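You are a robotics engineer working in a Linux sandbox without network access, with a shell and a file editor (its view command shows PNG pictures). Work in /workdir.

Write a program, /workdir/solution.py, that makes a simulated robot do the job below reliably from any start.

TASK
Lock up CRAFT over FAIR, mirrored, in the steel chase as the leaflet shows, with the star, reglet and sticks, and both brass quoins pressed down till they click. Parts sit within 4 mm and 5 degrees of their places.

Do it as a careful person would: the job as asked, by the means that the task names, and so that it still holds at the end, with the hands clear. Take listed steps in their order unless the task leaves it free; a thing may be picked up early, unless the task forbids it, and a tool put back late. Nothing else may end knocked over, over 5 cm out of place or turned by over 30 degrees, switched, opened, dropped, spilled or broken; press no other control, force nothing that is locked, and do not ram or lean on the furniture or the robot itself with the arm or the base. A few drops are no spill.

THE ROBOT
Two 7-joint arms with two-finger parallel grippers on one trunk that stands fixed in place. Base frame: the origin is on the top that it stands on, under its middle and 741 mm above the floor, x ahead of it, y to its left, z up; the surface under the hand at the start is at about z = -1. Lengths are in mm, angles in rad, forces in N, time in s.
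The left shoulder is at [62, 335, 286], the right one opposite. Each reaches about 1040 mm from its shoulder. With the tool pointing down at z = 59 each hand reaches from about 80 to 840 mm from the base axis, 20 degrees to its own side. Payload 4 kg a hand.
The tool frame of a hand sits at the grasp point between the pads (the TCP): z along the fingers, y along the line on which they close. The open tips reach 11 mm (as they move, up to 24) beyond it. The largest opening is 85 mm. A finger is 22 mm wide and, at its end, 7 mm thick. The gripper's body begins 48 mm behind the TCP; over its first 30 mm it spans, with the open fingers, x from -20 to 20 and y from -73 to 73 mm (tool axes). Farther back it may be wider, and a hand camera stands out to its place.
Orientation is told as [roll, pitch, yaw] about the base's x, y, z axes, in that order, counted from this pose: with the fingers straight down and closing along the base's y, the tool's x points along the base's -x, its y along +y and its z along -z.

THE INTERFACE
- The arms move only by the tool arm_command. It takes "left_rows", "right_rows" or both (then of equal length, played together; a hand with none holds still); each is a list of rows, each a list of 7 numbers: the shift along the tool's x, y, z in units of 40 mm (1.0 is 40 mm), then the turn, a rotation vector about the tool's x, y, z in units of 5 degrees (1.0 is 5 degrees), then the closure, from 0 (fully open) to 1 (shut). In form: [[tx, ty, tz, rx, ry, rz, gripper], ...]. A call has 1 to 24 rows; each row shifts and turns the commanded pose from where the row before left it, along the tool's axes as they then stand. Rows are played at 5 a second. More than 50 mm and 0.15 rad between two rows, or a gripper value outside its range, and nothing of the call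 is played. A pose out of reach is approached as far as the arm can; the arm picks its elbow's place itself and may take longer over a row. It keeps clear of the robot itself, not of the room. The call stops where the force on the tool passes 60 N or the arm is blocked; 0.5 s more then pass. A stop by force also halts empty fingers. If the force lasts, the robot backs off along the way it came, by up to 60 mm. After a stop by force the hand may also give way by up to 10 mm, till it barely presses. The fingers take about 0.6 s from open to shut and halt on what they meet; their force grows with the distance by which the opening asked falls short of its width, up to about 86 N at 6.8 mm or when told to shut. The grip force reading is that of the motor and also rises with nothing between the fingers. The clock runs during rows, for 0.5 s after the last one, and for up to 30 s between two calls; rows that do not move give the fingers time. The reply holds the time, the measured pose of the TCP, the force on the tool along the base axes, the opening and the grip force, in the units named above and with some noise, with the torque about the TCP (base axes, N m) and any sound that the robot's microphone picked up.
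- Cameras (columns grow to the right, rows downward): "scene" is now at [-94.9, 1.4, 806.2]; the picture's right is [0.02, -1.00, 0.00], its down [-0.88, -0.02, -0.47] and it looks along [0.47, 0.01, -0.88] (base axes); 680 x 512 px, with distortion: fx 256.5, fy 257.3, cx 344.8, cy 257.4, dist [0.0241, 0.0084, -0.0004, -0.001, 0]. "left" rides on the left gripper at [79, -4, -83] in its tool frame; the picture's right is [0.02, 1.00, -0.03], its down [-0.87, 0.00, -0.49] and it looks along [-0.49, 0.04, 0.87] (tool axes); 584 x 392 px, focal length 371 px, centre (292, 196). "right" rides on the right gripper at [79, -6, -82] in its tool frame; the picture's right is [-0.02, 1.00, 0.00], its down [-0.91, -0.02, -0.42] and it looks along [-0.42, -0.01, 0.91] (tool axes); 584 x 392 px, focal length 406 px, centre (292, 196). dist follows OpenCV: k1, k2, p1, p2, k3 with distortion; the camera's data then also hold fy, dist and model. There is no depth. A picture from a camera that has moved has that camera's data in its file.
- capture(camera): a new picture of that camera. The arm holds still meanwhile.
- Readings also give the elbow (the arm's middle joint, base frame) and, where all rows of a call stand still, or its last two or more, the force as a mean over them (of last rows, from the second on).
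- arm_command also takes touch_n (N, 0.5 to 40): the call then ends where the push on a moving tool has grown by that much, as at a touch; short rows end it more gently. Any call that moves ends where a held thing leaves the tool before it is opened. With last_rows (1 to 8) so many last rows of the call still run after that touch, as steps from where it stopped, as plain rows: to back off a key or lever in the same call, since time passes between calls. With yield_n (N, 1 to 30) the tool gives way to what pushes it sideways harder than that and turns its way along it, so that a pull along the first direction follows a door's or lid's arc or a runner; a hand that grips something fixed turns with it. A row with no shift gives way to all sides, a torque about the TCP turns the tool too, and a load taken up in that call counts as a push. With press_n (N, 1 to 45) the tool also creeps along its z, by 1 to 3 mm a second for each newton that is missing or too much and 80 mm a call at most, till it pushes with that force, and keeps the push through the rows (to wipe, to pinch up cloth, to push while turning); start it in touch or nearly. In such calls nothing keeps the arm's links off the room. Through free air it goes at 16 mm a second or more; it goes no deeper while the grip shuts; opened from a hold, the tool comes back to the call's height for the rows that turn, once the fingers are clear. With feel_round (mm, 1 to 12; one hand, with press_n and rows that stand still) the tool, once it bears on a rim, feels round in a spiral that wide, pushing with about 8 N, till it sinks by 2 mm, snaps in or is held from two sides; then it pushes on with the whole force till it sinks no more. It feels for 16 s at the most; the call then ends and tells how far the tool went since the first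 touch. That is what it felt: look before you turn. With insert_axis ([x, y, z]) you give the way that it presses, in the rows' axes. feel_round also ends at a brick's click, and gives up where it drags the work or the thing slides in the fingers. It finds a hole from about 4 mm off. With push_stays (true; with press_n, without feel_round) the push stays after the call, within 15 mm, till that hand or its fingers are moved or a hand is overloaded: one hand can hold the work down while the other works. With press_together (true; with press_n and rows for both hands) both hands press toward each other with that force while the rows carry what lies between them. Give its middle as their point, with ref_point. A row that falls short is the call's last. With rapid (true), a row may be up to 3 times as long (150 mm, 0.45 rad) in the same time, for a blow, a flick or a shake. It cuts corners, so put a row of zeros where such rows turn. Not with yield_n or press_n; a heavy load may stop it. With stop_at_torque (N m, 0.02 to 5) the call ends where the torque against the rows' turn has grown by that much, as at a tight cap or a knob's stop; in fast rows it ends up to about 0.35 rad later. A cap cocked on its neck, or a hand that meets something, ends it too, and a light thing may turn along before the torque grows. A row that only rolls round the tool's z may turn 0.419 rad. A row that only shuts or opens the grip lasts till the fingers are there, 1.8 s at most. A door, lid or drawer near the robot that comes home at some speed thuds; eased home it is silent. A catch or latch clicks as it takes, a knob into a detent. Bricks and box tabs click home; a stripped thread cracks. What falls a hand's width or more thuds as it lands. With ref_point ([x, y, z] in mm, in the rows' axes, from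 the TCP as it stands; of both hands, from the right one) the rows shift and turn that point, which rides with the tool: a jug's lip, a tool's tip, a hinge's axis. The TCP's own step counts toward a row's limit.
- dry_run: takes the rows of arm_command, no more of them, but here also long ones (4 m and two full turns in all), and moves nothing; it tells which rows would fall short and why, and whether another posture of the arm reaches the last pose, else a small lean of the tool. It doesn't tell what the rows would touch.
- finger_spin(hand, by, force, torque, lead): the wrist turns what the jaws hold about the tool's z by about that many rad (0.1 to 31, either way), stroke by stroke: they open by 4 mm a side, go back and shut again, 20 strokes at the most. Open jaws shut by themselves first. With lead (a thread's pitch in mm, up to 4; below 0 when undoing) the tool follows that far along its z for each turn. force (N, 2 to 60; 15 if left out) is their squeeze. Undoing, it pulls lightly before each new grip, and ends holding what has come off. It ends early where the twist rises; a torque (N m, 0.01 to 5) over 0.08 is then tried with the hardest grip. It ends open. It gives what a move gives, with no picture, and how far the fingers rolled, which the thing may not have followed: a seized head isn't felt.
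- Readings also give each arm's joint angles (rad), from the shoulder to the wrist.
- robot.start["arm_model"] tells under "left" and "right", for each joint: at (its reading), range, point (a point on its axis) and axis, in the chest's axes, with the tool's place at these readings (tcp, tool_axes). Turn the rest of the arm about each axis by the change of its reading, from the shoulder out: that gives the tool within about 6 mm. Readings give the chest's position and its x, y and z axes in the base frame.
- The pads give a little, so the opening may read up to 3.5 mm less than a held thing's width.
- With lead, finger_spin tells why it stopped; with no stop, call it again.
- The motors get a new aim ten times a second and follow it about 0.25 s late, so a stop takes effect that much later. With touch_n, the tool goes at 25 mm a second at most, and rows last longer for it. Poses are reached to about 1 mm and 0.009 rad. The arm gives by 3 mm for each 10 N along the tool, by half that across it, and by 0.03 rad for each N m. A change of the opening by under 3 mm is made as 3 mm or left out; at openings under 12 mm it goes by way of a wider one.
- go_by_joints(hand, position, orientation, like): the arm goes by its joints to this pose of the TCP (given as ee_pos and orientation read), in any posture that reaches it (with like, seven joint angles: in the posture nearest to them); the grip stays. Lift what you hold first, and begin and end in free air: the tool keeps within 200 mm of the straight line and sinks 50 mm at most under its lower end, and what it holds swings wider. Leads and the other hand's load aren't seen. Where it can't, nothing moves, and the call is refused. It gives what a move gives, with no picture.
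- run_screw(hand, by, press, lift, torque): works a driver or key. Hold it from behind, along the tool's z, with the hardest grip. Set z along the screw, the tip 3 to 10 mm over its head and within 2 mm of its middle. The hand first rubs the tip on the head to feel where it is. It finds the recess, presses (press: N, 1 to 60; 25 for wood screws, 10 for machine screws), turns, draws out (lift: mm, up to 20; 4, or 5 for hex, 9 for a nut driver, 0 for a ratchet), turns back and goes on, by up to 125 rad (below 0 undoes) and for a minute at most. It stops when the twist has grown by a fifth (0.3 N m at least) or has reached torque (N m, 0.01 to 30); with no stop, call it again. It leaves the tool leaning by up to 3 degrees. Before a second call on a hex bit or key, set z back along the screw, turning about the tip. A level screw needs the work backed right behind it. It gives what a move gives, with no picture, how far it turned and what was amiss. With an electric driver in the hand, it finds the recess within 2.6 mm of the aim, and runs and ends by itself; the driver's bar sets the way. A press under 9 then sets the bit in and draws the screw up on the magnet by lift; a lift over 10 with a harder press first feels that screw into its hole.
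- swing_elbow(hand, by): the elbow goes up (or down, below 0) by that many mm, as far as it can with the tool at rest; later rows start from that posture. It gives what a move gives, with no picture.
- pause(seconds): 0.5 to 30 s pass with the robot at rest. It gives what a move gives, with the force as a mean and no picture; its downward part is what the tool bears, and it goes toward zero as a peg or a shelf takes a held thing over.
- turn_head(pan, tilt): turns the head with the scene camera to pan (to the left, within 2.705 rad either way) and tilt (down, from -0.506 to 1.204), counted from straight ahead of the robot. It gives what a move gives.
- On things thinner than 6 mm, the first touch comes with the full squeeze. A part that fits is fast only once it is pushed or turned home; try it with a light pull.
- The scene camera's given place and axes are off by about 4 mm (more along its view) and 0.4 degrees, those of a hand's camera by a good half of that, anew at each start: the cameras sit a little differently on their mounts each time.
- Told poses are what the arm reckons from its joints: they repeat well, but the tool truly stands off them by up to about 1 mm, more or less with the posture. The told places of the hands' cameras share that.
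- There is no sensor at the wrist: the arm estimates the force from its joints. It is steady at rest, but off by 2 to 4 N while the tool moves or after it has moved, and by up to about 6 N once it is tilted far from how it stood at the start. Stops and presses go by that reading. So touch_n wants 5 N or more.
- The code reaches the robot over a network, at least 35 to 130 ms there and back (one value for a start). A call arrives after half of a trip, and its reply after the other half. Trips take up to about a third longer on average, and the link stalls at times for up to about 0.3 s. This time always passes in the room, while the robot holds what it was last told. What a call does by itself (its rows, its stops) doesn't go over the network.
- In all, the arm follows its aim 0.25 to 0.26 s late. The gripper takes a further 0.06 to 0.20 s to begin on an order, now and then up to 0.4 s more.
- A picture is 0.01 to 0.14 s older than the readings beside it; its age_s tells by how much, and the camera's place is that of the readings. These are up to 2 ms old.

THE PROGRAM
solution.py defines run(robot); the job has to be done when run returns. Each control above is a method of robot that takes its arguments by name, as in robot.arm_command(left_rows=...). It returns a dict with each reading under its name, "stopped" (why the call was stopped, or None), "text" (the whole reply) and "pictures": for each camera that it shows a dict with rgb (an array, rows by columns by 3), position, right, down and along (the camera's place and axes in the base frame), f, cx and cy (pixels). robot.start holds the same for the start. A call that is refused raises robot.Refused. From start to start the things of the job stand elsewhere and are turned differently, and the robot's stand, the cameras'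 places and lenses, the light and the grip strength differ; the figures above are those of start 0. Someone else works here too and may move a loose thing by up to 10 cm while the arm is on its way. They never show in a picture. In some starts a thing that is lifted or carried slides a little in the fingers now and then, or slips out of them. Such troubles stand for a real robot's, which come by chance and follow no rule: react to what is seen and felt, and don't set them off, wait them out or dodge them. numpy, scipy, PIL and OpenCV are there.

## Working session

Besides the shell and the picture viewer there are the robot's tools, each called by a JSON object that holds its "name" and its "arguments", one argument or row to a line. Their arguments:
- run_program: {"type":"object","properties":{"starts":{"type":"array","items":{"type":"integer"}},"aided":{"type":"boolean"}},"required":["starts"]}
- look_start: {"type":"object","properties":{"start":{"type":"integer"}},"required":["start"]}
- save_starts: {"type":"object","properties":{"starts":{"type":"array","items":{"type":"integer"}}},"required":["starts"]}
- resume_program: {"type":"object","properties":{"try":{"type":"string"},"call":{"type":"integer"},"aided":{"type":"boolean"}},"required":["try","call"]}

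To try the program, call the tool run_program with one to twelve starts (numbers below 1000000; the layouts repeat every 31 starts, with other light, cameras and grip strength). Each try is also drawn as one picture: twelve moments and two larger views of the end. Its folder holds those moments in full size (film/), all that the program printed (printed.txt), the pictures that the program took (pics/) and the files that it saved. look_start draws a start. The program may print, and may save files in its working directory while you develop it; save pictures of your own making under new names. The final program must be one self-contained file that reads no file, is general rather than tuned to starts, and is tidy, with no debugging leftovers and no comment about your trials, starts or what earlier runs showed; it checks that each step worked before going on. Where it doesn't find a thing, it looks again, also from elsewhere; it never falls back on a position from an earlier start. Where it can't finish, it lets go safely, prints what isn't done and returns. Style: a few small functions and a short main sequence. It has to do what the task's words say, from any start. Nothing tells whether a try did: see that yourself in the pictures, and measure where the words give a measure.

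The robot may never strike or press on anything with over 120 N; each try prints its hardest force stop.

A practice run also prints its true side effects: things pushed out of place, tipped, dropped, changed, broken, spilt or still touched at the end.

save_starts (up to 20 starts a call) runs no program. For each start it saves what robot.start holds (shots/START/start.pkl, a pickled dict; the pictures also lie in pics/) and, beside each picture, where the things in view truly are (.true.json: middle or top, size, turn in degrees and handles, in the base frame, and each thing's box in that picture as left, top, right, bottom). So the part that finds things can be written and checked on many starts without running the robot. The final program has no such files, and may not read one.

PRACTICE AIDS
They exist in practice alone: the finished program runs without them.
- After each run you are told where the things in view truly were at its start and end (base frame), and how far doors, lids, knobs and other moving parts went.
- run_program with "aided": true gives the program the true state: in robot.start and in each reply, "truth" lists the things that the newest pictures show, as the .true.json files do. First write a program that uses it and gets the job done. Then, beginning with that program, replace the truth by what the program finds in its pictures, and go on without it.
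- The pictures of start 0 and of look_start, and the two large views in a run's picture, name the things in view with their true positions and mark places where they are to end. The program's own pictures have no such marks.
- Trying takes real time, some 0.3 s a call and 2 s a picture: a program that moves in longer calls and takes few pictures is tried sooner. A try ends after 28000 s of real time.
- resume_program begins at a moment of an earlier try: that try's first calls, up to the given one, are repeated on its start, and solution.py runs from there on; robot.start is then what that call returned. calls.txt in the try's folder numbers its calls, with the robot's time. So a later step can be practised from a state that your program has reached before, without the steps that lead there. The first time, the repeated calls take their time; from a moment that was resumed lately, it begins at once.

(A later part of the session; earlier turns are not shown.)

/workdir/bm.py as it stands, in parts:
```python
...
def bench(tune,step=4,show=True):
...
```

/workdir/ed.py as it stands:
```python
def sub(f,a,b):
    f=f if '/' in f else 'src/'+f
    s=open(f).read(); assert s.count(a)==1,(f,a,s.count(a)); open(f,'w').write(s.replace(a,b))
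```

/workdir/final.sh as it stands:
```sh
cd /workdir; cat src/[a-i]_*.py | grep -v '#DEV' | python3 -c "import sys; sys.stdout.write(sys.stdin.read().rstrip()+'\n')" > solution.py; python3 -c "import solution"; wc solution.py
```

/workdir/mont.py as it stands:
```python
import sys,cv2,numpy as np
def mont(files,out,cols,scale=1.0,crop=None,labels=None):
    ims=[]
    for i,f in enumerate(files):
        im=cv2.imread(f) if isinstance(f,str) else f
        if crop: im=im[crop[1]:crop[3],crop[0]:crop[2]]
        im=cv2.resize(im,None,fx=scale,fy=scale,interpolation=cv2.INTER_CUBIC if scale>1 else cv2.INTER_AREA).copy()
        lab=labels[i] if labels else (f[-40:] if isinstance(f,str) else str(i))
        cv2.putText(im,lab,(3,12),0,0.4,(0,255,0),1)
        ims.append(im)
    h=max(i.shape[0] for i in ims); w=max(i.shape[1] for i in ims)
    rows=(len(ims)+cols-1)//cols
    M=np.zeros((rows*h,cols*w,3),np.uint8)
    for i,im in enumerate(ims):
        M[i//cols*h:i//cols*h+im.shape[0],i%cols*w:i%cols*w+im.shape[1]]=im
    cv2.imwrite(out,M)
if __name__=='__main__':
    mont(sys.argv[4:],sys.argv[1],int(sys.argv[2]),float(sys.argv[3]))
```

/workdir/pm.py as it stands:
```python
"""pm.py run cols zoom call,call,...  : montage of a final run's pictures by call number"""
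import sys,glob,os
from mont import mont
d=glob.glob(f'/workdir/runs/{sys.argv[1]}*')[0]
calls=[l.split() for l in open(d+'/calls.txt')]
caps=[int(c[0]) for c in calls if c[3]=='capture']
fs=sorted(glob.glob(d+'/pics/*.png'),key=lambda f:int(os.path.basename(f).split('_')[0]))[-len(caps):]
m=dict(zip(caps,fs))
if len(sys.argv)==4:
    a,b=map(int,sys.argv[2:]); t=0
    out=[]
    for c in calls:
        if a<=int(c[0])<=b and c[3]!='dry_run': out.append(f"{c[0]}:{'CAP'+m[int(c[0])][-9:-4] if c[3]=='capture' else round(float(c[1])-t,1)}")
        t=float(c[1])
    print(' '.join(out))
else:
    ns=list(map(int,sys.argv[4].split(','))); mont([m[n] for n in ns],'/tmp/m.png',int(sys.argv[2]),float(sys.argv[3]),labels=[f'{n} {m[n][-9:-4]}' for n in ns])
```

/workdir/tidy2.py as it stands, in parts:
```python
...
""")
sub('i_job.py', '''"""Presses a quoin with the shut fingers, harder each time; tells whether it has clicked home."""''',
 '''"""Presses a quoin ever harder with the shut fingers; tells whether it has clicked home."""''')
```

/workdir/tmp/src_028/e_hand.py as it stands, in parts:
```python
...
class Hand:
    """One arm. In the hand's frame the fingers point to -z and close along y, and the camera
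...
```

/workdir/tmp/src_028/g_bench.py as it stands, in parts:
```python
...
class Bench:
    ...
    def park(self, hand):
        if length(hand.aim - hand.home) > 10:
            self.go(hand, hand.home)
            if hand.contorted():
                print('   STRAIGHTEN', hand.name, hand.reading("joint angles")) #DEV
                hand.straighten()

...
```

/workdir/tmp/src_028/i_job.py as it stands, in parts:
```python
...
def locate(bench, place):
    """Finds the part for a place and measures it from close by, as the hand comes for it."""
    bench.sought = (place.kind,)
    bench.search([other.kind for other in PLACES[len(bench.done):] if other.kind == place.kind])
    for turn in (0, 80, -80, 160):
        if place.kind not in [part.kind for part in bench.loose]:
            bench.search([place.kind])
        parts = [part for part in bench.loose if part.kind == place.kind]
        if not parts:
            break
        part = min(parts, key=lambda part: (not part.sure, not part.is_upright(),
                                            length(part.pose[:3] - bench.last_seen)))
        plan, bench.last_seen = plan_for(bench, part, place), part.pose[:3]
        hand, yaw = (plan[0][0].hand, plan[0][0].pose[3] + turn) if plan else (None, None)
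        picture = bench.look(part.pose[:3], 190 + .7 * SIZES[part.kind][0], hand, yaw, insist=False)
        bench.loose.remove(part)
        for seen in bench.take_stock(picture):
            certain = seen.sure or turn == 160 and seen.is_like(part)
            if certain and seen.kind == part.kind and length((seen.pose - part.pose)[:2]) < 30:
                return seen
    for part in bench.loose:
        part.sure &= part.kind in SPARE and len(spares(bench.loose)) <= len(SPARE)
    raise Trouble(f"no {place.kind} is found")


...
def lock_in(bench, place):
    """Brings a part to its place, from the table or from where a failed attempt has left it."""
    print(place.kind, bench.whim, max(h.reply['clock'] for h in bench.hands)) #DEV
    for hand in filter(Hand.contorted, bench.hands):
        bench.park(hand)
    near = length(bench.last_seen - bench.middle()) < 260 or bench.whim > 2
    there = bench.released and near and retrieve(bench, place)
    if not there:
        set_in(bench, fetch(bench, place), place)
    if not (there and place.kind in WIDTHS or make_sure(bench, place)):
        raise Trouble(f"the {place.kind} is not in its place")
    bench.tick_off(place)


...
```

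View /tmp/m.png

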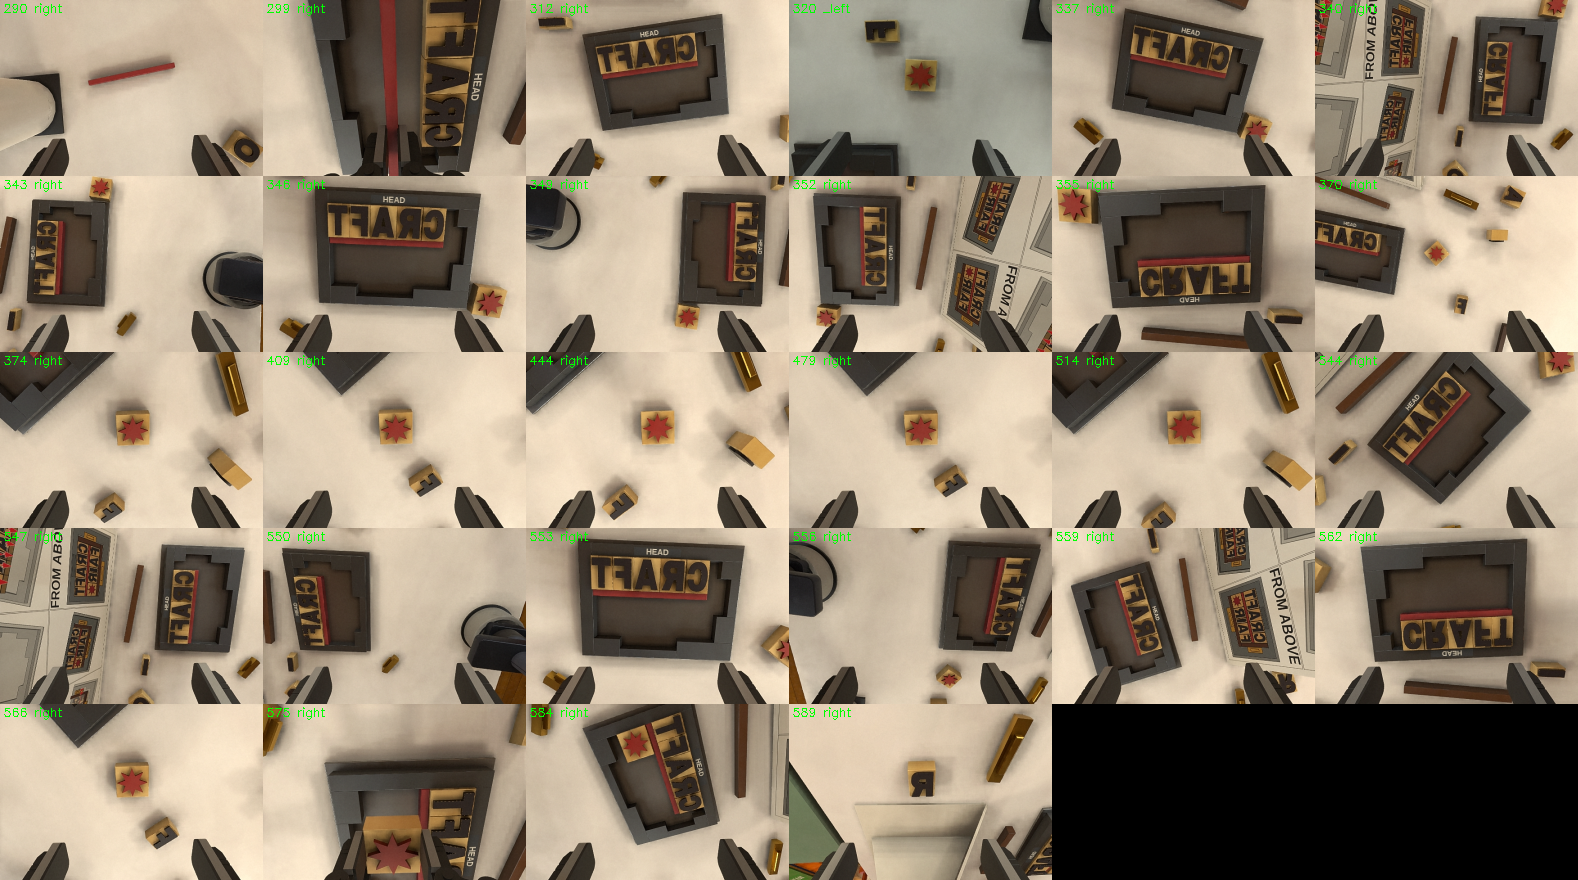

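```bash
cd /workdir && sed -n '366,410p;536,546p' runs/028_start359/calls.txt | awk '{printf "%s:%s ", $1, substr($4,1,3)}'; echo; grep go_by runs/028_start359/calls.txt; for d in runs/02[578]_*; do echo $d $(awk '$4=="dry_run"{n++; if(n>m)m=n; next}{n=0}END{print m}' $d/calls.txt); done
```

```text
366:arm 367:arm 368:dry 369:arm 370:cap 371:dry 372:dry 373:arm 374:cap 375:dry 376:dry 377:dry 378:dry 379:dry 380:dry 381:dry 382:dry 383:dry 384:dry 385:dry 386:dry 387:arm 388:arm 389:arm 390:arm 391:dry 392:arm 393:arm 394:arm 395:arm 396:dry 397:dry 398:dry 399:dry 400:dry 401:dry 402:dry 403:dry 404:dry 405:dry 406:dry 407:dry 408:arm 409:cap 410:dry 536:arm 537:dry 538:arm 539:go_ 540:arm 541:dry 542:arm 543:arm 544:cap 545:dry 546:arm 
4 15.7 s go_by_joints
7 26.6 s go_by_joints
214 392.3 s go_by_joints
539 773.8 s go_by_joints
runs/025_start324 5
runs/025_start327 3
runs/025_start329 3
runs/025_start331 3
runs/025_start334 3
runs/025_start340 5
runs/027_start343 2
runs/027_start347 2
runs/027_start353 16
runs/027_start356 2
runs/027_start360 2
runs/027_start364 3
runs/028_start359 12
runs/028_start366 3
runs/028_start378 3
```

```bash
cd /workdir && python3 - <<'EOF'
from ed import sub
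sub('i_job.py', """    for hand in filter(Hand.contorted, bench.hands):
        bench.park(hand)
    near =""", """    near =""")
sub('i_job.py', """        plan, bench.last_seen = plan_for""", """        for hand in filter(Hand.contorted, bench.hands):
            bench.park(hand)
        plan, bench.last_seen = plan_for""")
EOF
for r in 025_start340 027_start343; do python3 pm.py $r 90 470 | tr ' ' '\n' | grep CAP | sed 's/CAP//' | tr '\n' ' '; echo; done
```

```text
98:_left 107:_left 111:_left 120:_left 129:_left 133:_left 148:_left 158:_left 167:_left 171:_left 180:_left 189:_left 193:_left 202:_left 211:_left 215:_left 224:_left 237:_left 244:right 253:right 262:right 266:right 275:right 284:right 288:right 297:right 306:right 312:_left 321:_left 330:_left 334:_left 344:_left 353:_left 359:right 362:right 365:right 368:right 371:right 374:right 377:right 382:right 391:right 407:right 416:right 436:_left 454:_left 463:_left 
91:right 107:right 116:right 125:right 132:_left 141:_left 150:_left 154:_left 163:_left 172:_left 179:right 188:right 197:right 201:right 210:right 219:right 223:right 232:right 245:right 249:right 258:right 267:right 273:right 282:right 291:right 295:right 304:right 313:right 318:right 321:right 324:right 327:right 330:right 333:right 336:right 341:right 356:right 365:right 374:right 378:right 387:right 396:right 400:right 409:right 425:right 434:right 451:right 
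```

```bash
cd /workdir && python3 pm.py 025_start340 3 0.9 344,353,368 && cp /tmp/m.png /tmp/m1.png && python3 pm.py 027_start343 3 0.9 295,304,313,327,341,374 && python3 -c "
import cv2,numpy as np
cv2.imwrite('/tmp/m.png',np.vstack([cv2.imread('/tmp/m1.png'),cv2.imread('/tmp/m.png')]))"
```

```text
(no output)
```

View /tmp/m.png

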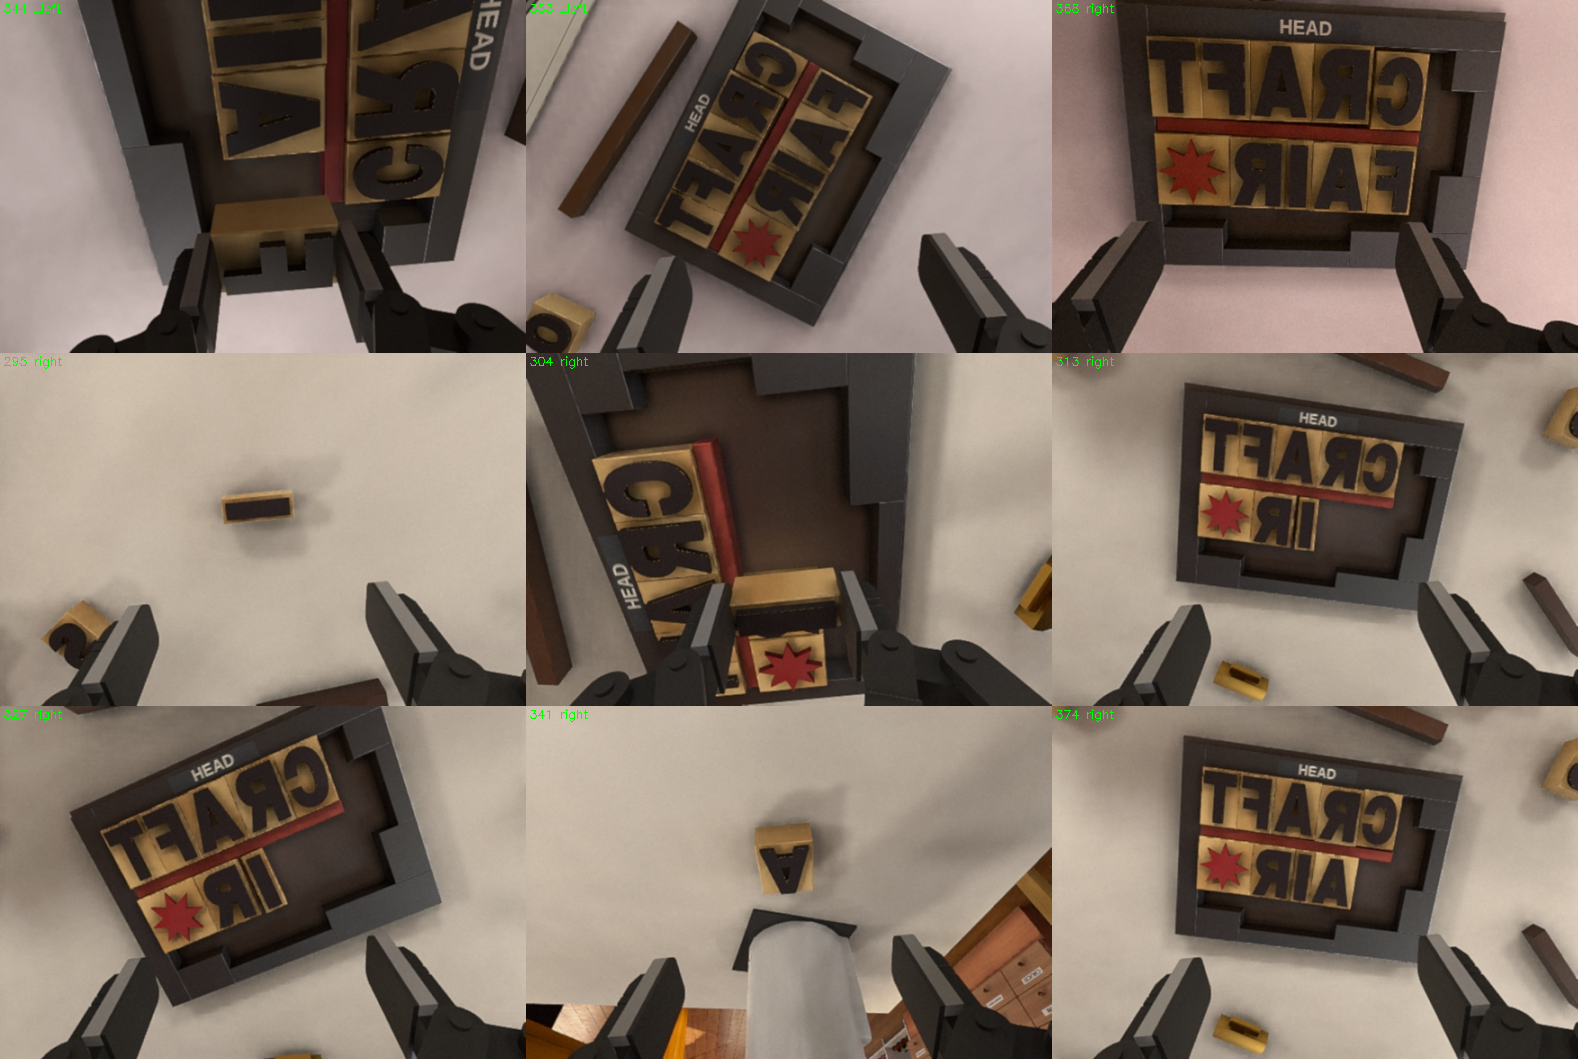

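```bash
cd /workdir && sh final.sh && python3 lint.py && rm -rf tmp/src_029 && cp -r src tmp/src_029 && sed -n '/^def locate/,/^def fetch/p' solution.py
```

```text
 1613  9760 76826 solution.py
attrs never read set()
long [] triple blank False
['            print(f"A step has failed: {trouble}.")', '        print("The forme is locked up: both quoins have clicked.")', '        print(f"Not done, since {trouble}. Not in place: {missing}.")']
[(22, 'grips_on'), (23, '__init__'), (23, 'find_parts'), (23, 'search'), (24, 'calibrate'), (24, 'fit_chase'), (25, 'locate'), (32, 'route')]
def locate(bench, place):
    """Finds the part for a place and measures it from close by, as the hand comes for it."""
    bench.sought = (place.kind,)
    bench.search([other.kind for other in PLACES[len(bench.done):] if other.kind == place.kind])
    for turn in (0, 80, -80, 160):
        if place.kind not in [part.kind for part in bench.loose]:
            bench.search([place.kind])
        parts = [part for part in bench.loose if part.kind == place.kind]
        if not parts:
            break
        part = min(parts, key=lambda part: (not part.sure, not part.is_upright(),
                                            length(part.pose[:3] - bench.last_seen)))
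        for hand in filter(Hand.contorted, bench.hands):
            bench.park(hand)
        plan, bench.last_seen = plan_for(bench, part, place), part.pose[:3]
        hand, yaw = (plan[0][0].hand, plan[0][0].pose[3] + turn) if plan else (None, None)
        picture = bench.look(part.pose[:3], 190 + .7 * SIZES[part.kind][0], hand, yaw, insist=False)
        bench.loose.remove(part)
        for seen in bench.take_stock(picture):
            certain = seen.sure or turn == 160 and seen.is_like(part)
            if certain and seen.kind == part.kind and length((seen.pose - part.pose)[:2]) < 30:
                return seen
    for part in bench.loose:
        part.sure &= part.kind in SPARE and len(spares(bench.loose)) <= len(SPARE)
    raise Trouble(f"no {place.kind} is found")


def fetch(bench, place):
```

{"name": "run_program", "arguments": {
  "starts": [376,379,381,383,388,399],
  "aided": false
}}

```text
start 376: the program ran to its end; ended at 989 s after 570 calls; force stops 0; side effects: none; picture: runs/029_start376/film.png
truly, at the start (base frame, mm): letter c type block middle [701.0, -9.0, 5.0], turned -49.0 degrees; letter r type block middle [982.0, -43.0, 5.0], turned 88.0 degrees; letter a type block middle [84.0, -167.0, 5.0], turned 116.0 degrees; letter f type block middle [717.0, -257.0, 5.0], turned -141.0 degrees; letter t type block middle [159.0, -154.0, 5.0], turned -136.0 degrees; letter f type block middle [304.0, 139.0, 5.0], turned 176.0 degrees; letter a type block middle [198.0, 217.0, 5.0], turned 3.0 degrees; letter i type block middle [709.0, 41.0, 5.0], turned 103.0 degrees; letter r type block middle [364.0, 136.0, 5.0], turned 139.0 degrees; star type block middle [219.0, -15.0, 5.0], turned 73.0 degrees; thin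 red reglet middle [792.0, -236.0, 2.0], turned 86.0 degrees; short spacing stick middle [149.0, 72.0, 2.0], turned 35.0 degrees; long spacing stick middle [519.0, -184.0, 2.0], turned 3.0 degrees; short quoin middle [892.0, -69.0, 2.0], turned -81.0 degrees; long quoin middle [779.0, 98.0, 2.0], turned 29.0 degrees; poster leaflet middle [456.0, -334.0, 125.0], turned 172.0 degrees
truly, at the end (base frame, mm): letter c type block middle [457.0, -83.0, 9.0], turned 174.0 degrees; letter r type block middle [536.0, -42.0, 9.0], turned 174.0 degrees; letter a type block middle [490.0, -37.0, 9.0], turned 174.0 degrees; letter f type block middle [547.0, -92.0, 9.0], turned 174.0 degrees; letter t type block middle [573.0, -95.0, 9.0], turned 174.0 degrees; letter f type block middle [461.0, -34.0, 9.0], turned 174.0 degrees; letter a type block middle [518.0, -89.0, 9.0], turned 174.0 degrees; letter i type block middle [513.0, -40.0, 9.0], turned 174.0 degrees; letter r type block middle [487.0, -86.0, 9.0], turned 174.0 degrees; star type block middle [572.0, -46.0, 9.0], turned -6.0 degrees; thin red reglet middle [517.0, -64.0, 6.0], turned -6.0 degrees; short spacing stick middle [437.0, -55.0, 6.0], turned 84.0 degrees; long spacing stick middle [515.0, -12.0, 6.0], turned -7.0 degrees; short quoin middle [424.0, -54.0, 9.0], turned 174.0 degrees; long quoin middle [523.0, 1.0, 9.0], turned -6.0 degrees; poster leaflet middle [456.0, -334.0, 125.0], turned 172.0 degrees
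A step has failed: the A is not between the fingers.
The forme is locked up: both quoins have clicked.

start 379: the program ran to its end; ended at 1349 s after 704 calls; force stops 0; side effects: none; picture: runs/029_start379/film.png
truly, at the start (base frame, mm): letter c type block middle [323.0, -269.0, 6.0], turned -46.0 degrees; letter r type block middle [241.0, -169.0, 6.0], turned -149.0 degrees; letter a type block middle [95.0, 189.0, 6.0], turned 136.0 degrees; letter f type block middle [176.0, -163.0, 6.0], turned 92.0 degrees; letter t type block middle [17.0, 163.0, 6.0], turned 45.0 degrees; letter f type block middle [128.0, -97.0, 6.0], turned 157.0 degrees; letter a type block middle [190.0, 351.0, 6.0], turned 141.0 degrees; letter i type block middle [297.0, 249.0, 6.0], turned -131.0 degrees; letter r type block middle [-36.0, 317.0, 6.0], turned -75.0 degrees; star type block middle [391.0, -109.0, 6.0], turned 48.0 degrees; thin red reglet middle [452.0, 353.0, 3.0], turned 26.0 degrees; short spacing stick middle [367.0, -301.0, 3.0], turned 73.0 degrees; long spacing stick middle [344.0, 40.0, 3.0], turned 81.0 degrees; short quoin middle [252.0, -288.0, 3.0], turned 133.0 degrees; long quoin middle [231.0, 500.0, 3.0], turned 66.0 degrees; poster leaflet middle [517.0, 62.0, 120.0], turned -87.0 degrees
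truly, at the end (base frame, mm): letter c type block middle [262.0, 2.0, 10.0], turned -86.0 degrees; letter r type block middle [260.0, 31.0, 10.0], turned -86.0 degrees; letter a type block middle [258.0, 62.0, 10.0], turned -86.0 degrees; letter f type block middle [215.0, -3.0, 10.0], turned -86.0 degrees; letter t type block middle [255.0, 115.0, 10.0], turned -86.0 degrees; letter f type block middle [256.0, 90.0, 10.0], turned -86.0 degrees; letter a type block middle [213.0, 26.0, 10.0], turned -86.0 degrees; letter i type block middle [212.0, 49.0, 10.0], turned -86.0 degrees; letter r type block middle [210.0, 71.0, 10.0], turned -86.0 degrees; star type block middle [208.0, 105.0, 10.0], turned 4.0 degrees; thin red reglet middle [235.0, 56.0, 7.0], turned -86.0 degrees; short spacing stick middle [240.0, -21.0, 7.0], turned 3.0 degrees; long spacing stick middle [186.0, 45.0, 7.0], turned 94.0 degrees; short quoin middle [240.0, -35.0, 10.0], turned 94.0 degrees; long quoin middle [171.0, 52.0, 10.0], turned -86.0 degrees; letter o type block middle [247.0, 312.0, 7.0], turned -108.0 degrees
A step has failed: the T is not between the fingers.
A step has failed: the A has left the fingers.
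A step has failed: the R has left the fingers.
A step has failed: the short quoin has left the fingers.
The forme is locked up: both quoins have clicked.

start 381: the program ran to its end; ended at 889 s after 546 calls; force stops 0; side effects: none; picture: runs/029_start381/film.png
truly, at the start (base frame, mm): letter c type block middle [368.0, 189.0, 9.0], turned -52.0 degrees; letter r type block middle [322.0, 142.0, 9.0], turned 104.0 degrees; letter a type block middle [141.0, -118.0, 9.0], turned -69.0 degrees; letter f type block middle [253.0, -346.0, 9.0], turned -61.0 degrees; letter t type block middle [331.0, 345.0, 9.0], turned -81.0 degrees; letter f type block middle [209.0, 389.0, 9.0], turned 54.0 degrees; letter a type block middle [265.0, -205.0, 9.0], turned -82.0 degrees; letter i type block middle [462.0, -166.0, 9.0], turned 151.0 degrees; letter r type block middle [144.0, -360.0, 9.0], turned -119.0 degrees; star type block middle [458.0, 136.0, 9.0], turned 122.0 degrees; thin red reglet middle [227.0, 236.0, 5.0], turned -126.0 degrees; short spacing stick middle [189.0, -209.0, 5.0], turned -73.0 degrees; long spacing stick middle [470.0, -27.0, 5.0], turned 74.0 degrees; short quoin middle [510.0, -354.0, 5.0], turned -28.0 degrees; long quoin middle [447.0, 427.0, 5.0], turned -157.0 degrees; letter o type block middle [429.0, 266.0, 9.0], turned -38.0 degrees
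truly, at the end (base frame, mm): letter c type block middle [372.0, -65.0, 13.0], turned -95.0 degrees; letter r type block middle [374.0, -36.0, 13.0], turned -95.0 degrees; letter a type block middle [326.0, -34.0, 13.0], turned -95.0 degrees; letter f type block middle [324.0, -63.0, 13.0], turned -95.0 degrees; letter t type block middle [382.0, 50.0, 13.0], turned -95.0 degrees; letter f type block middle [379.0, 25.0, 13.0], turned -95.0 degrees; letter a type block middle [377.0, -4.0, 13.0], turned -95.0 degrees; letter i type block middle [328.0, -10.0, 13.0], turned -95.0 degrees; letter r type block middle [330.0, 12.0, 13.0], turned -95.0 degrees; star type block middle [333.0, 48.0, 13.0], turned 175.0 degrees; thin red reglet middle [353.0, -6.0, 9.0], turned -95.0 degrees; short spacing stick middle [346.0, -84.0, 9.0], turned -5.0 degrees; long spacing stick middle [302.0, -9.0, 9.0], turned 85.0 degrees; short quoin middle [344.0, -99.0, 12.0], turned -95.0 degrees; long quoin middle [287.0, -1.0, 12.0], turned 85.0 degrees; letter s type block middle [370.0, -254.0, 20.0], turned -65.0 degrees
The forme is locked up: both quoins have clicked.

start 383: the program ran to its end; ended at 1128 s after 631 calls; force stops 0; side effects: none; picture: runs/029_start383/film.png
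truly, at the start (base frame, mm): letter c type block middle [328.0, -394.0, 5.0], turned 133.0 degrees; letter r type block middle [156.0, -292.0, 5.0], turned -122.0 degrees; letter a type block middle [633.0, -155.0, 5.0], turned -90.0 degrees; letter f type block middle [300.0, -83.0, 5.0], turned -176.0 degrees; letter t type block middle [233.0, 341.0, 5.0], turned 50.0 degrees; letter f type block middle [287.0, -227.0, 5.0], turned -52.0 degrees; letter a type block middle [128.0, 2.0, 5.0], turned -148.0 degrees; letter i type block middle [440.0, 166.0, 5.0], turned 3.0 degrees; star type block middle [342.0, 473.0, 5.0], turned -22.0 degrees; thin red reglet middle [185.0, 399.0, 1.0], turned 0.0 degrees; short spacing stick middle [487.0, -195.0, 1.0], turned 37.0 degrees; long spacing stick middle [452.0, 3.0, 1.0], turned -90.0 degrees; short quoin middle [422.0, 528.0, 1.0], turned -20.0 degrees; long quoin middle [310.0, 260.0, 1.0], turned -163.0 degrees; poster leaflet middle [609.0, 191.0, 129.0], turned -89.0 degrees; letter o type block middle [408.0, 326.0, 14.0], turned -63.0 degrees
truly, at the end (base frame, mm): letter c type block middle [347.0, 49.0, 9.0], turned -94.0 degrees; letter r type block middle [301.0, 131.0, 9.0], turned -94.0 degrees; letter a type block middle [298.0, 82.0, 9.0], turned -94.0 degrees; letter f type block middle [354.0, 145.0, 9.0], turned -94.0 degrees; letter t type block middle [356.0, 173.0, 9.0], turned -94.0 degrees; letter f type block middle [296.0, 51.0, 9.0], turned -94.0 degrees; letter a type block middle [352.0, 114.0, 9.0], turned -94.0 degrees; letter i type block middle [300.0, 107.0, 9.0], turned -94.0 degrees; letter r type block middle [349.0, 80.0, 9.0], turned -94.0 degrees; star type block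 middle [304.0, 169.0, 9.0], turned -4.0 degrees; thin red reglet middle [326.0, 111.0, 5.0], turned -94.0 degrees; short spacing stick middle [319.0, 28.0, 5.0], turned -3.0 degrees; long spacing stick middle [271.0, 108.0, 5.0], turned -94.0 degrees; short quoin middle [318.0, 12.0, 9.0], turned -93.0 degrees; long quoin middle [256.0, 116.0, 9.0], turned 86.0 degrees; letter o type block middle [408.0, 326.0, 14.0], turned -63.0 degrees
The forme is locked up: both quoins have clicked.

start 388: the program ran to its end; ended at 974 s after 595 calls; force stops 0; side effects: none; picture: runs/029_start388/film.png
truly, at the start (base frame, mm): letter c type block middle [57.0, 248.0, 4.0], turned -91.0 degrees; letter r type block middle [357.0, -217.0, 4.0], turned 85.0 degrees; letter a type block middle [114.0, -58.0, 4.0], turned 96.0 degrees; letter t type block middle [232.0, -263.0, 4.0], turned 55.0 degrees; letter f type block middle [291.0, -397.0, 4.0], turned -147.0 degrees; letter a type block middle [196.0, 134.0, 4.0], turned -3.0 degrees; letter i type block middle [456.0, -275.0, 4.0], turned 7.0 degrees; letter r type block middle [433.0, 311.0, 4.0], turned -134.0 degrees; star type block middle [139.0, 26.0, 4.0], turned -12.0 degrees; thin red reglet middle [282.0, 305.0, 0.0], turned -170.0 degrees; short spacing stick middle [355.0, -335.0, 0.0], turned -158.0 degrees; long spacing stick middle [373.0, -26.0, 0.0], turned -82.0 degrees; short quoin middle [148.0, -267.0, 0.0], turned -166.0 degrees; long quoin middle [321.0, 162.0, 0.0], turned 74.0 degrees; poster leaflet middle [526.0, 39.0, 121.0], turned -89.0 degrees; steel chase middle [268.0, -28.0, 2.0], turned -86.0 degrees
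truly, at the end (base frame, mm): letter c type block middle [306.0, -68.0, 7.0], turned -86.0 degrees; letter r type block middle [304.0, -40.0, 7.0], turned -86.0 degrees; letter a type block middle [258.0, -45.0, 7.0], turned -86.0 degrees; letter f type block middle [301.0, 19.0, 7.0], turned -86.0 degrees; letter t type block middle [299.0, 44.0, 7.0], turned -86.0 degrees; letter f type block middle [259.0, -73.0, 7.0], turned -86.0 degrees; letter a type block middle [302.0, -9.0, 7.0], turned -86.0 degrees; letter i type block middle [256.0, -22.0, 7.0], turned 93.0 degrees; letter r type block middle [255.0, 0.0, 7.0], turned -87.0 degrees; star type block middle [253.0, 35.0, 7.0], turned 94.0 degrees; thin red reglet middle [279.0, -15.0, 4.0], turned -86.0 degrees; short spacing stick middle [283.0, -91.0, 4.0], turned -177.0 degrees; long spacing stick middle [230.0, -25.0, 4.0], turned -87.0 degrees; short quoin middle [284.0, -105.0, 7.0], turned 93.0 degrees; long quoin middle [215.0, -19.0, 7.0], turned 93.0 degrees; letter s type block middle [364.0, -266.0, 4.0], turned -94.0 degrees
A step has failed: the C has left the fingers.
The forme is locked up: both quoins have clicked.

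start 399: the program ran to its end; ended at 925 s after 563 calls; force stops 0; side effects: none; picture: runs/029_start399/film.png
truly, at the start (base frame, mm): letter c type block middle [403.0, 190.0, 11.0], turned 174.0 degrees; letter r type block middle [193.0, -75.0, 11.0], turned -61.0 degrees; letter a type block middle [524.0, 454.0, 11.0], turned 51.0 degrees; letter f type block middle [538.0, -349.0, 11.0], turned -138.0 degrees; letter t type block middle [494.0, 146.0, 11.0], turned 171.0 degrees; letter a type block middle [144.0, 67.0, 11.0], turned 89.0 degrees; letter i type block middle [241.0, -189.0, 11.0], turned -7.0 degrees; letter r type block middle [109.0, -2.0, 11.0], turned 7.0 degrees; star type block middle [379.0, -290.0, 11.0], turned 2.0 degrees; thin red reglet middle [173.0, 293.0, 7.0], turned -132.0 degrees; short spacing stick middle [202.0, -348.0, 7.0], turned -140.0 degrees; long spacing stick middle [453.0, 23.0, 7.0], turned -89.0 degrees; short quoin middle [433.0, -148.0, 7.0], turned -180.0 degrees; long quoin middle [441.0, 361.0, 7.0], turned -59.0 degrees; letter s type block middle [475.0, -203.0, 16.0], turned 104.0 degrees; poster leaflet middle [632.0, 39.0, 128.0], turned -90.0 degrees
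truly, at the end (base frame, mm): letter c type block middle [374.0, -7.0, 14.0], turned -91.0 degrees; letter r type block middle [375.0, 22.0, 14.0], turned -91.0 degrees; letter a type block middle [327.0, 21.0, 14.0], turned -91.0 degrees; letter f type block middle [327.0, -8.0, 14.0], turned -91.0 degrees; letter t type block middle [376.0, 107.0, 14.0], turned -91.0 degrees; letter f type block middle [375.0, 82.0, 14.0], turned -91.0 degrees; letter a type block middle [375.0, 53.0, 14.0], turned -91.0 degrees; letter i type block middle [327.0, 44.0, 14.0], turned -91.0 degrees; letter r type block middle [328.0, 66.0, 14.0], turned -91.0 degrees; star type block middle [328.0, 101.0, 14.0], turned 89.0 degrees; thin red reglet middle [351.0, 49.0, 11.0], turned -91.0 degrees; short spacing stick middle [350.0, -28.0, 11.0], turned 179.0 degrees; long spacing stick middle [301.0, 44.0, 11.0], turned -91.0 degrees; short quoin middle [349.0, -42.0, 14.0], turned -90.0 degrees; long quoin middle [287.0, 50.0, 14.0], turned 89.0 degrees; letter o type block middle [406.0, 289.0, 11.0], turned -52.0 degrees
The forme is locked up: both quoins have clicked.
```

{"name": "run_program", "arguments": {
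  "starts": [373,380,385,390,392,398],
  "aided": false
}}

```text
start 373: the program ran to its end; ended at 797 s after 508 calls; force stops 0; side effects: none; picture: runs/030_start373/film.png
truly, at the start (base frame, mm): letter c type block middle [321.0, -340.0, 7.0], turned -10.0 degrees; letter r type block middle [564.0, 378.0, 7.0], turned -42.0 degrees; letter a type block middle [186.0, 327.0, 7.0], turned -148.0 degrees; letter f type block middle [213.0, 189.0, 7.0], turned -139.0 degrees; letter t type block middle [523.0, -305.0, 7.0], turned 37.0 degrees; letter f type block middle [398.0, -344.0, 7.0], turned 63.0 degrees; letter a type block middle [123.0, 192.0, 7.0], turned -106.0 degrees; letter i type block middle [436.0, -143.0, 7.0], turned 81.0 degrees; letter r type block middle [444.0, 203.0, 7.0], turned -96.0 degrees; star type block middle [318.0, -224.0, 7.0], turned -99.0 degrees; thin red reglet middle [216.0, -51.0, 4.0], turned 72.0 degrees; short spacing stick middle [316.0, 469.0, 4.0], turned -129.0 degrees; long spacing stick middle [349.0, 271.0, 4.0], turned 85.0 degrees; short quoin middle [551.0, -239.0, 4.0], turned -26.0 degrees; long quoin middle [213.0, -274.0, 4.0], turned 26.0 degrees; letter o type block middle [469.0, 312.0, 13.0], turned 45.0 degrees
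truly, at the end (base frame, mm): letter c type block middle [375.0, -2.0, 11.0], turned -91.0 degrees; letter r type block middle [327.0, 73.0, 11.0], turned -90.0 degrees; letter a type block middle [326.0, 26.0, 11.0], turned -90.0 degrees; letter f type block middle [376.0, 89.0, 11.0], turned -91.0 degrees; letter t type block middle [376.0, 115.0, 11.0], turned -91.0 degrees; letter f type block middle [326.0, -3.0, 11.0], turned -90.0 degrees; letter a type block middle [376.0, 60.0, 11.0], turned -91.0 degrees; letter i type block middle [327.0, 50.0, 11.0], turned 90.0 degrees; letter r type block middle [375.0, 27.0, 11.0], turned -91.0 degrees; star type block middle [327.0, 108.0, 11.0], turned -91.0 degrees; thin red reglet middle [351.0, 55.0, 8.0], turned 89.0 degrees; short spacing stick middle [350.0, -24.0, 8.0], turned 178.0 degrees; long spacing stick middle [299.0, 50.0, 8.0], turned 89.0 degrees; short quoin middle [349.0, -39.0, 11.0], turned -91.0 degrees; long quoin middle [285.0, 56.0, 11.0], turned -90.0 degrees; letter o type block middle [469.0, 312.0, 13.0], turned 45.0 degrees
The forme is locked up: both quoins have clicked.

start 380: the program ran to its end; ended at 898 s after 530 calls; force stops 0; side effects: none; picture: runs/030_start380/film.png
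truly, at the start (base frame, mm): letter c type block middle [414.0, 266.0, 3.0], turned -153.0 degrees; letter r type block middle [171.0, 28.0, 3.0], turned 133.0 degrees; letter f type block middle [249.0, 303.0, 3.0], turned -157.0 degrees; letter t type block middle [348.0, -173.0, 3.0], turned 15.0 degrees; letter f type block middle [119.0, -185.0, 3.0], turned -86.0 degrees; letter a type block middle [272.0, -142.0, 3.0], turned -3.0 degrees; letter i type block middle [424.0, -98.0, 3.0], turned 155.0 degrees; letter r type block middle [320.0, 267.0, 3.0], turned -13.0 degrees; star type block middle [148.0, 210.0, 3.0], turned 140.0 degrees; thin red reglet middle [459.0, 57.0, -1.0], turned 105.0 degrees; short spacing stick middle [238.0, -305.0, -1.0], turned 176.0 degrees; long spacing stick middle [265.0, 358.0, -1.0], turned 6.0 degrees; short quoin middle [493.0, -214.0, -1.0], turned -45.0 degrees; long quoin middle [324.0, 576.0, -1.0], turned -42.0 degrees; steel chase middle [311.0, 84.0, 1.0], turned -90.0 degrees; poster leaflet middle [604.0, 90.0, 121.0], turned -90.0 degrees
truly, at the end (base frame, mm): letter c type block middle [351.0, 35.0, 7.0], turned -90.0 degrees; letter r type block middle [298.0, 118.0, 7.0], turned -91.0 degrees; letter a type block middle [297.0, 66.0, 7.0], turned -90.0 degrees; letter f type block middle [352.0, 136.0, 7.0], turned -90.0 degrees; letter t type block middle [352.0, 165.0, 7.0], turned -90.0 degrees; letter f type block middle [297.0, 34.0, 7.0], turned -90.0 degrees; letter a type block middle [352.0, 104.0, 7.0], turned -90.0 degrees; letter i type block middle [297.0, 93.0, 7.0], turned -91.0 degrees; letter r type block middle [351.0, 68.0, 7.0], turned -90.0 degrees; star type block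 middle [298.0, 158.0, 7.0], turned 180.0 degrees; thin red reglet middle [325.0, 99.0, 3.0], turned 90.0 degrees; short spacing stick middle [323.0, 11.0, 3.0], turned 178.0 degrees; long spacing stick middle [267.0, 93.0, 3.0], turned 89.0 degrees; short quoin middle [323.0, -5.0, 7.0], turned -91.0 degrees; long quoin middle [251.0, 100.0, 7.0], turned 90.0 degrees; letter o type block middle [453.0, 332.0, 3.0], turned -84.0 degrees
The forme is locked up: both quoins have clicked.

start 385: the program ran to its end; ended at 940 s after 558 calls; force stops 0; side effects: none; picture: runs/030_start385/film.png
truly, at the start (base frame, mm): letter c type block middle [134.0, -26.0, 11.0], turned 1.0 degrees; letter r type block middle [426.0, 235.0, 11.0], turned -43.0 degrees; letter a type block middle [245.0, 323.0, 11.0], turned -70.0 degrees; letter f type block middle [373.0, -113.0, 11.0], turned -118.0 degrees; letter t type block middle [98.0, -173.0, 11.0], turned 11.0 degrees; letter f type block middle [333.0, -159.0, 11.0], turned 69.0 degrees; letter a type block middle [480.0, -198.0, 11.0], turned -46.0 degrees; letter i type block middle [433.0, -297.0, 11.0], turned -13.0 degrees; letter r type block middle [168.0, 363.0, 11.0], turned -1.0 degrees; star type block middle [146.0, 285.0, 11.0], turned -156.0 degrees; thin red reglet middle [353.0, 533.0, 7.0], turned 151.0 degrees; short spacing stick middle [237.0, -244.0, 7.0], turned 137.0 degrees; long spacing stick middle [444.0, 93.0, 7.0], turned -76.0 degrees; short quoin middle [413.0, 323.0, 7.0], turned -102.0 degrees; long quoin middle [388.0, 440.0, 7.0], turned -151.0 degrees; letter s type block middle [459.0, -122.0, 10.0], turned -79.0 degrees
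truly, at the end (base frame, mm): letter c type block middle [348.0, 66.0, 15.0], turned -84.0 degrees; letter r type block middle [345.0, 96.0, 15.0], turned -84.0 degrees; letter a type block middle [342.0, 128.0, 15.0], turned -84.0 degrees; letter f type block middle [339.0, 157.0, 15.0], turned -84.0 degrees; letter t type block middle [337.0, 184.0, 15.0], turned -84.0 degrees; letter f type block middle [300.0, 59.0, 15.0], turned -84.0 degrees; letter a type block middle [297.0, 89.0, 15.0], turned -84.0 degrees; letter i type block middle [294.0, 113.0, 15.0], turned 96.0 degrees; letter r type block middle [292.0, 136.0, 15.0], turned -84.0 degrees; star type block middle [288.0, 172.0, 15.0], turned -84.0 degrees; thin red reglet middle [318.0, 121.0, 11.0], turned 96.0 degrees; short spacing stick middle [326.0, 41.0, 11.0], turned -174.0 degrees; long spacing stick middle [267.0, 108.0, 11.0], turned -84.0 degrees; short quoin middle [327.0, 26.0, 14.0], turned -84.0 degrees; long quoin middle [251.0, 114.0, 14.0], turned 96.0 degrees; letter o type block middle [408.0, 379.0, 10.0], turned -91.0 degrees
The forme is locked up: both quoins have clicked.

start 390: the program ran to its end; ended at 703 s after 388 calls; force stops 0; side effects: none; picture: runs/030_start390/film.png
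truly, at the start (base frame, mm): letter c type block middle [635.0, -279.0, 7.0], turned 132.0 degrees; letter r type block middle [274.0, 376.0, 7.0], turned 72.0 degrees; letter a type block middle [553.0, -297.0, 7.0], turned 175.0 degrees; letter f type block middle [294.0, -272.0, 7.0], turned -83.0 degrees; letter t type block middle [399.0, 327.0, 7.0], turned 108.0 degrees; letter f type block middle [175.0, 279.0, 7.0], turned 82.0 degrees; letter a type block middle [241.0, 186.0, 7.0], turned -12.0 degrees; letter i type block middle [413.0, 145.0, 7.0], turned -179.0 degrees; letter r type block middle [602.0, -158.0, 7.0], turned -177.0 degrees; star type block middle [240.0, -223.0, 7.0], turned -87.0 degrees; thin red reglet middle [231.0, 426.0, 4.0], turned 11.0 degrees; short spacing stick middle [233.0, -398.0, 4.0], turned -171.0 degrees; long spacing stick middle [457.0, 23.0, 4.0], turned -92.0 degrees; short quoin middle [194.0, 119.0, 4.0], turned 152.0 degrees; long quoin middle [514.0, -196.0, 6.0], turned 85.0 degrees; poster leaflet middle [596.0, 100.0, 127.0], turned -89.0 degrees
truly, at the end (base frame, mm): letter c type block middle [635.0, -279.0, 7.0], turned 132.0 degrees; letter r type block middle [274.0, 182.0, 7.0], turned 62.0 degrees; letter a type block middle [553.0, -297.0, 7.0], turned 175.0 degrees; letter f type block middle [294.0, -272.0, 7.0], turned -83.0 degrees; letter t type block middle [357.0, 72.0, 11.0], turned -84.0 degrees; letter f type block middle [362.0, 47.0, 11.0], turned -83.0 degrees; letter a type block middle [365.0, 17.0, 11.0], turned -84.0 degrees; letter i type block middle [413.0, 145.0, 7.0], turned -179.0 degrees; letter r type block middle [602.0, -158.0, 7.0], turned -177.0 degrees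; star type block middle [240.0, -223.0, 7.0], turned -87.0 degrees; thin red reglet middle [231.0, 426.0, 4.0], turned 11.0 degrees; short spacing stick middle [233.0, -398.0, 4.0], turned -171.0 degrees; long spacing stick middle [457.0, 23.0, 4.0], turned -92.0 degrees; short quoin middle [194.0, 119.0, 4.0], turned 152.0 degrees; long quoin middle [514.0, -196.0, 6.0], turned 85.0 degrees; letter s type block middle [467.0, -290.0, 18.0], turned -73.0 degrees
A step has failed: the F is not between the fingers.
A step has failed: the A is not between the fingers.
A step has failed: the A is not between the fingers.
A step has failed: the R is not between the fingers.
A step has failed: the R is not between the fingers.
A step has failed: the R is not between the fingers.
A step has failed: the R is not between the fingers.
A step has failed: the R is not between the fingers.
A step has failed: the R is not between the fingers.
Not done, since the R is not between the fingers. Not in place: R, C, reglet, star, R, I, A, F, short stick, long stick, short quoin, long quoin.

start 392: the program ran to its end; ended at 4551 s after 1637 calls; force stops 0; side effects: none; picture: runs/030_start392/film.png
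truly, at the start (base frame, mm): letter c type block middle [284.0, -305.0, 3.0], turned 91.0 degrees; letter r type block middle [365.0, 241.0, 3.0], turned -78.0 degrees; letter a type block middle [439.0, 232.0, 3.0], turned 22.0 degrees; letter f type block middle [506.0, -495.0, 3.0], turned -91.0 degrees; letter t type block middle [267.0, 60.0, 3.0], turned -14.0 degrees; letter f type block middle [258.0, -377.0, 3.0], turned -19.0 degrees; letter a type block middle [173.0, 238.0, 3.0], turned -1.0 degrees; letter i type block middle [247.0, -443.0, 3.0], turned -34.0 degrees; letter r type block middle [205.0, -330.0, 3.0], turned -159.0 degrees; star type block middle [227.0, 336.0, 3.0], turned -3.0 degrees; thin red reglet middle [411.0, -202.0, -1.0], turned 93.0 degrees; short spacing stick middle [431.0, 356.0, -1.0], turned -174.0 degrees; long spacing stick middle [130.0, 91.0, -1.0], turned 75.0 degrees; short quoin middle [71.0, -231.0, -1.0], turned -86.0 degrees; long quoin middle [340.0, -482.0, -1.0], turned -65.0 degrees; letter o type block middle [489.0, 137.0, 3.0], turned -54.0 degrees
truly, at the end (base frame, mm): letter c type block middle [329.0, -172.0, 7.0], turned -96.0 degrees; letter r type block middle [365.0, 241.0, 3.0], turned -78.0 degrees; letter a type block middle [336.0, -104.0, 7.0], turned -96.0 degrees; letter f type block middle [506.0, -495.0, 3.0], turned -91.0 degrees; letter t type block middle [343.0, -44.0, 7.0], turned -96.0 degrees; letter f type block middle [339.0, -72.0, 7.0], turned -96.0 degrees; letter a type block middle [173.0, 238.0, 3.0], turned -1.0 degrees; letter i type block middle [247.0, -443.0, 3.0], turned -34.0 degrees; letter r type block middle [332.0, -139.0, 7.0], turned -96.0 degrees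; star type block middle [287.0, -47.0, 7.0], turned -8.0 degrees; thin red reglet middle [309.0, -106.0, 4.0], turned 84.0 degrees; short spacing stick middle [431.0, 356.0, -1.0], turned -174.0 degrees; long spacing stick middle [130.0, 91.0, -1.0], turned 75.0 degrees; short quoin middle [71.0, -231.0, -1.0], turned -86.0 degrees; long quoin middle [340.0, -482.0, -1.0], turned -65.0 degrees; letter s type block middle [390.0, -349.0, 14.0], turned -114.0 degrees
A step has failed: the star has left the fingers.
A step has failed: no R is found.
A step has failed: no R is found.
A step has failed: no R is found.
A step has failed: no R is found.
A step has failed: no R is found.
A step has failed: no R is found.
Not done, since no R is found. Not in place: R, I, A, F, short stick, long stick, short quoin, long quoin.

start 398: the program ran to its end; ended at 1043 s after 604 calls; force stops 0; side effects: none; picture: runs/030_start398/film.png
truly, at the start (base frame, mm): letter c type block middle [315.0, -371.0, 4.0], turned 34.0 degrees; letter r type block middle [229.0, 273.0, 4.0], turned 110.0 degrees; letter a type block middle [151.0, -52.0, 4.0], turned 120.0 degrees; letter f type block middle [426.0, -389.0, 4.0], turned 125.0 degrees; letter t type block middle [453.0, 117.0, 4.0], turned 160.0 degrees; letter f type block middle [495.0, 286.0, 4.0], turned 67.0 degrees; letter a type block middle [266.0, -207.0, 4.0], turned 175.0 degrees; letter i type block middle [175.0, -369.0, 4.0], turned -43.0 degrees; letter r type block middle [117.0, 32.0, 4.0], turned 6.0 degrees; star type block middle [214.0, 341.0, 4.0], turned 29.0 degrees; thin red reglet middle [299.0, 134.0, 0.0], turned 177.0 degrees; short spacing stick middle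 [89.0, -169.0, 0.0], turned 164.0 degrees; long spacing stick middle [295.0, 293.0, 0.0], turned 110.0 degrees; short quoin middle [437.0, 33.0, 0.0], turned -72.0 degrees; long quoin middle [390.0, 390.0, 0.0], turned 104.0 degrees; letter o type block middle [368.0, 263.0, 15.0], turned -140.0 degrees
truly, at the end (base frame, mm): letter c type block middle [337.0, -86.0, 9.0], turned -92.0 degrees; letter r type block middle [286.0, 0.0, 9.0], turned -92.0 degrees; letter a type block middle [340.0, -17.0, 9.0], turned -92.0 degrees; letter f type block middle [282.0, -86.0, 9.0], turned -92.0 degrees; letter t type block middle [343.0, 46.0, 9.0], turned -92.0 degrees; letter f type block middle [341.0, 16.0, 9.0], turned -92.0 degrees; letter a type block middle [284.0, -53.0, 9.0], turned -92.0 degrees; letter i type block middle [285.0, -26.0, 9.0], turned -92.0 degrees; letter r type block middle [339.0, -53.0, 9.0], turned -92.0 degrees; star type block middle [287.0, 40.0, 9.0], turned -2.0 degrees; thin red reglet middle [313.0, -20.0, 5.0], turned -92.0 degrees; short spacing stick middle [309.0, -110.0, 5.0], turned 178.0 degrees; long spacing stick middle [254.0, -26.0, 5.0], turned 88.0 degrees; short quoin middle [308.0, -127.0, 8.0], turned -92.0 degrees; long quoin middle [238.0, -18.0, 8.0], turned 88.0 degrees; letter o type block middle [368.0, 263.0, 15.0], turned -140.0 degrees
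A step has failed: the short quoin has left the fingers.
A step has failed: the left hand finds no way.
The forme is locked up: both quoins have clicked.
```

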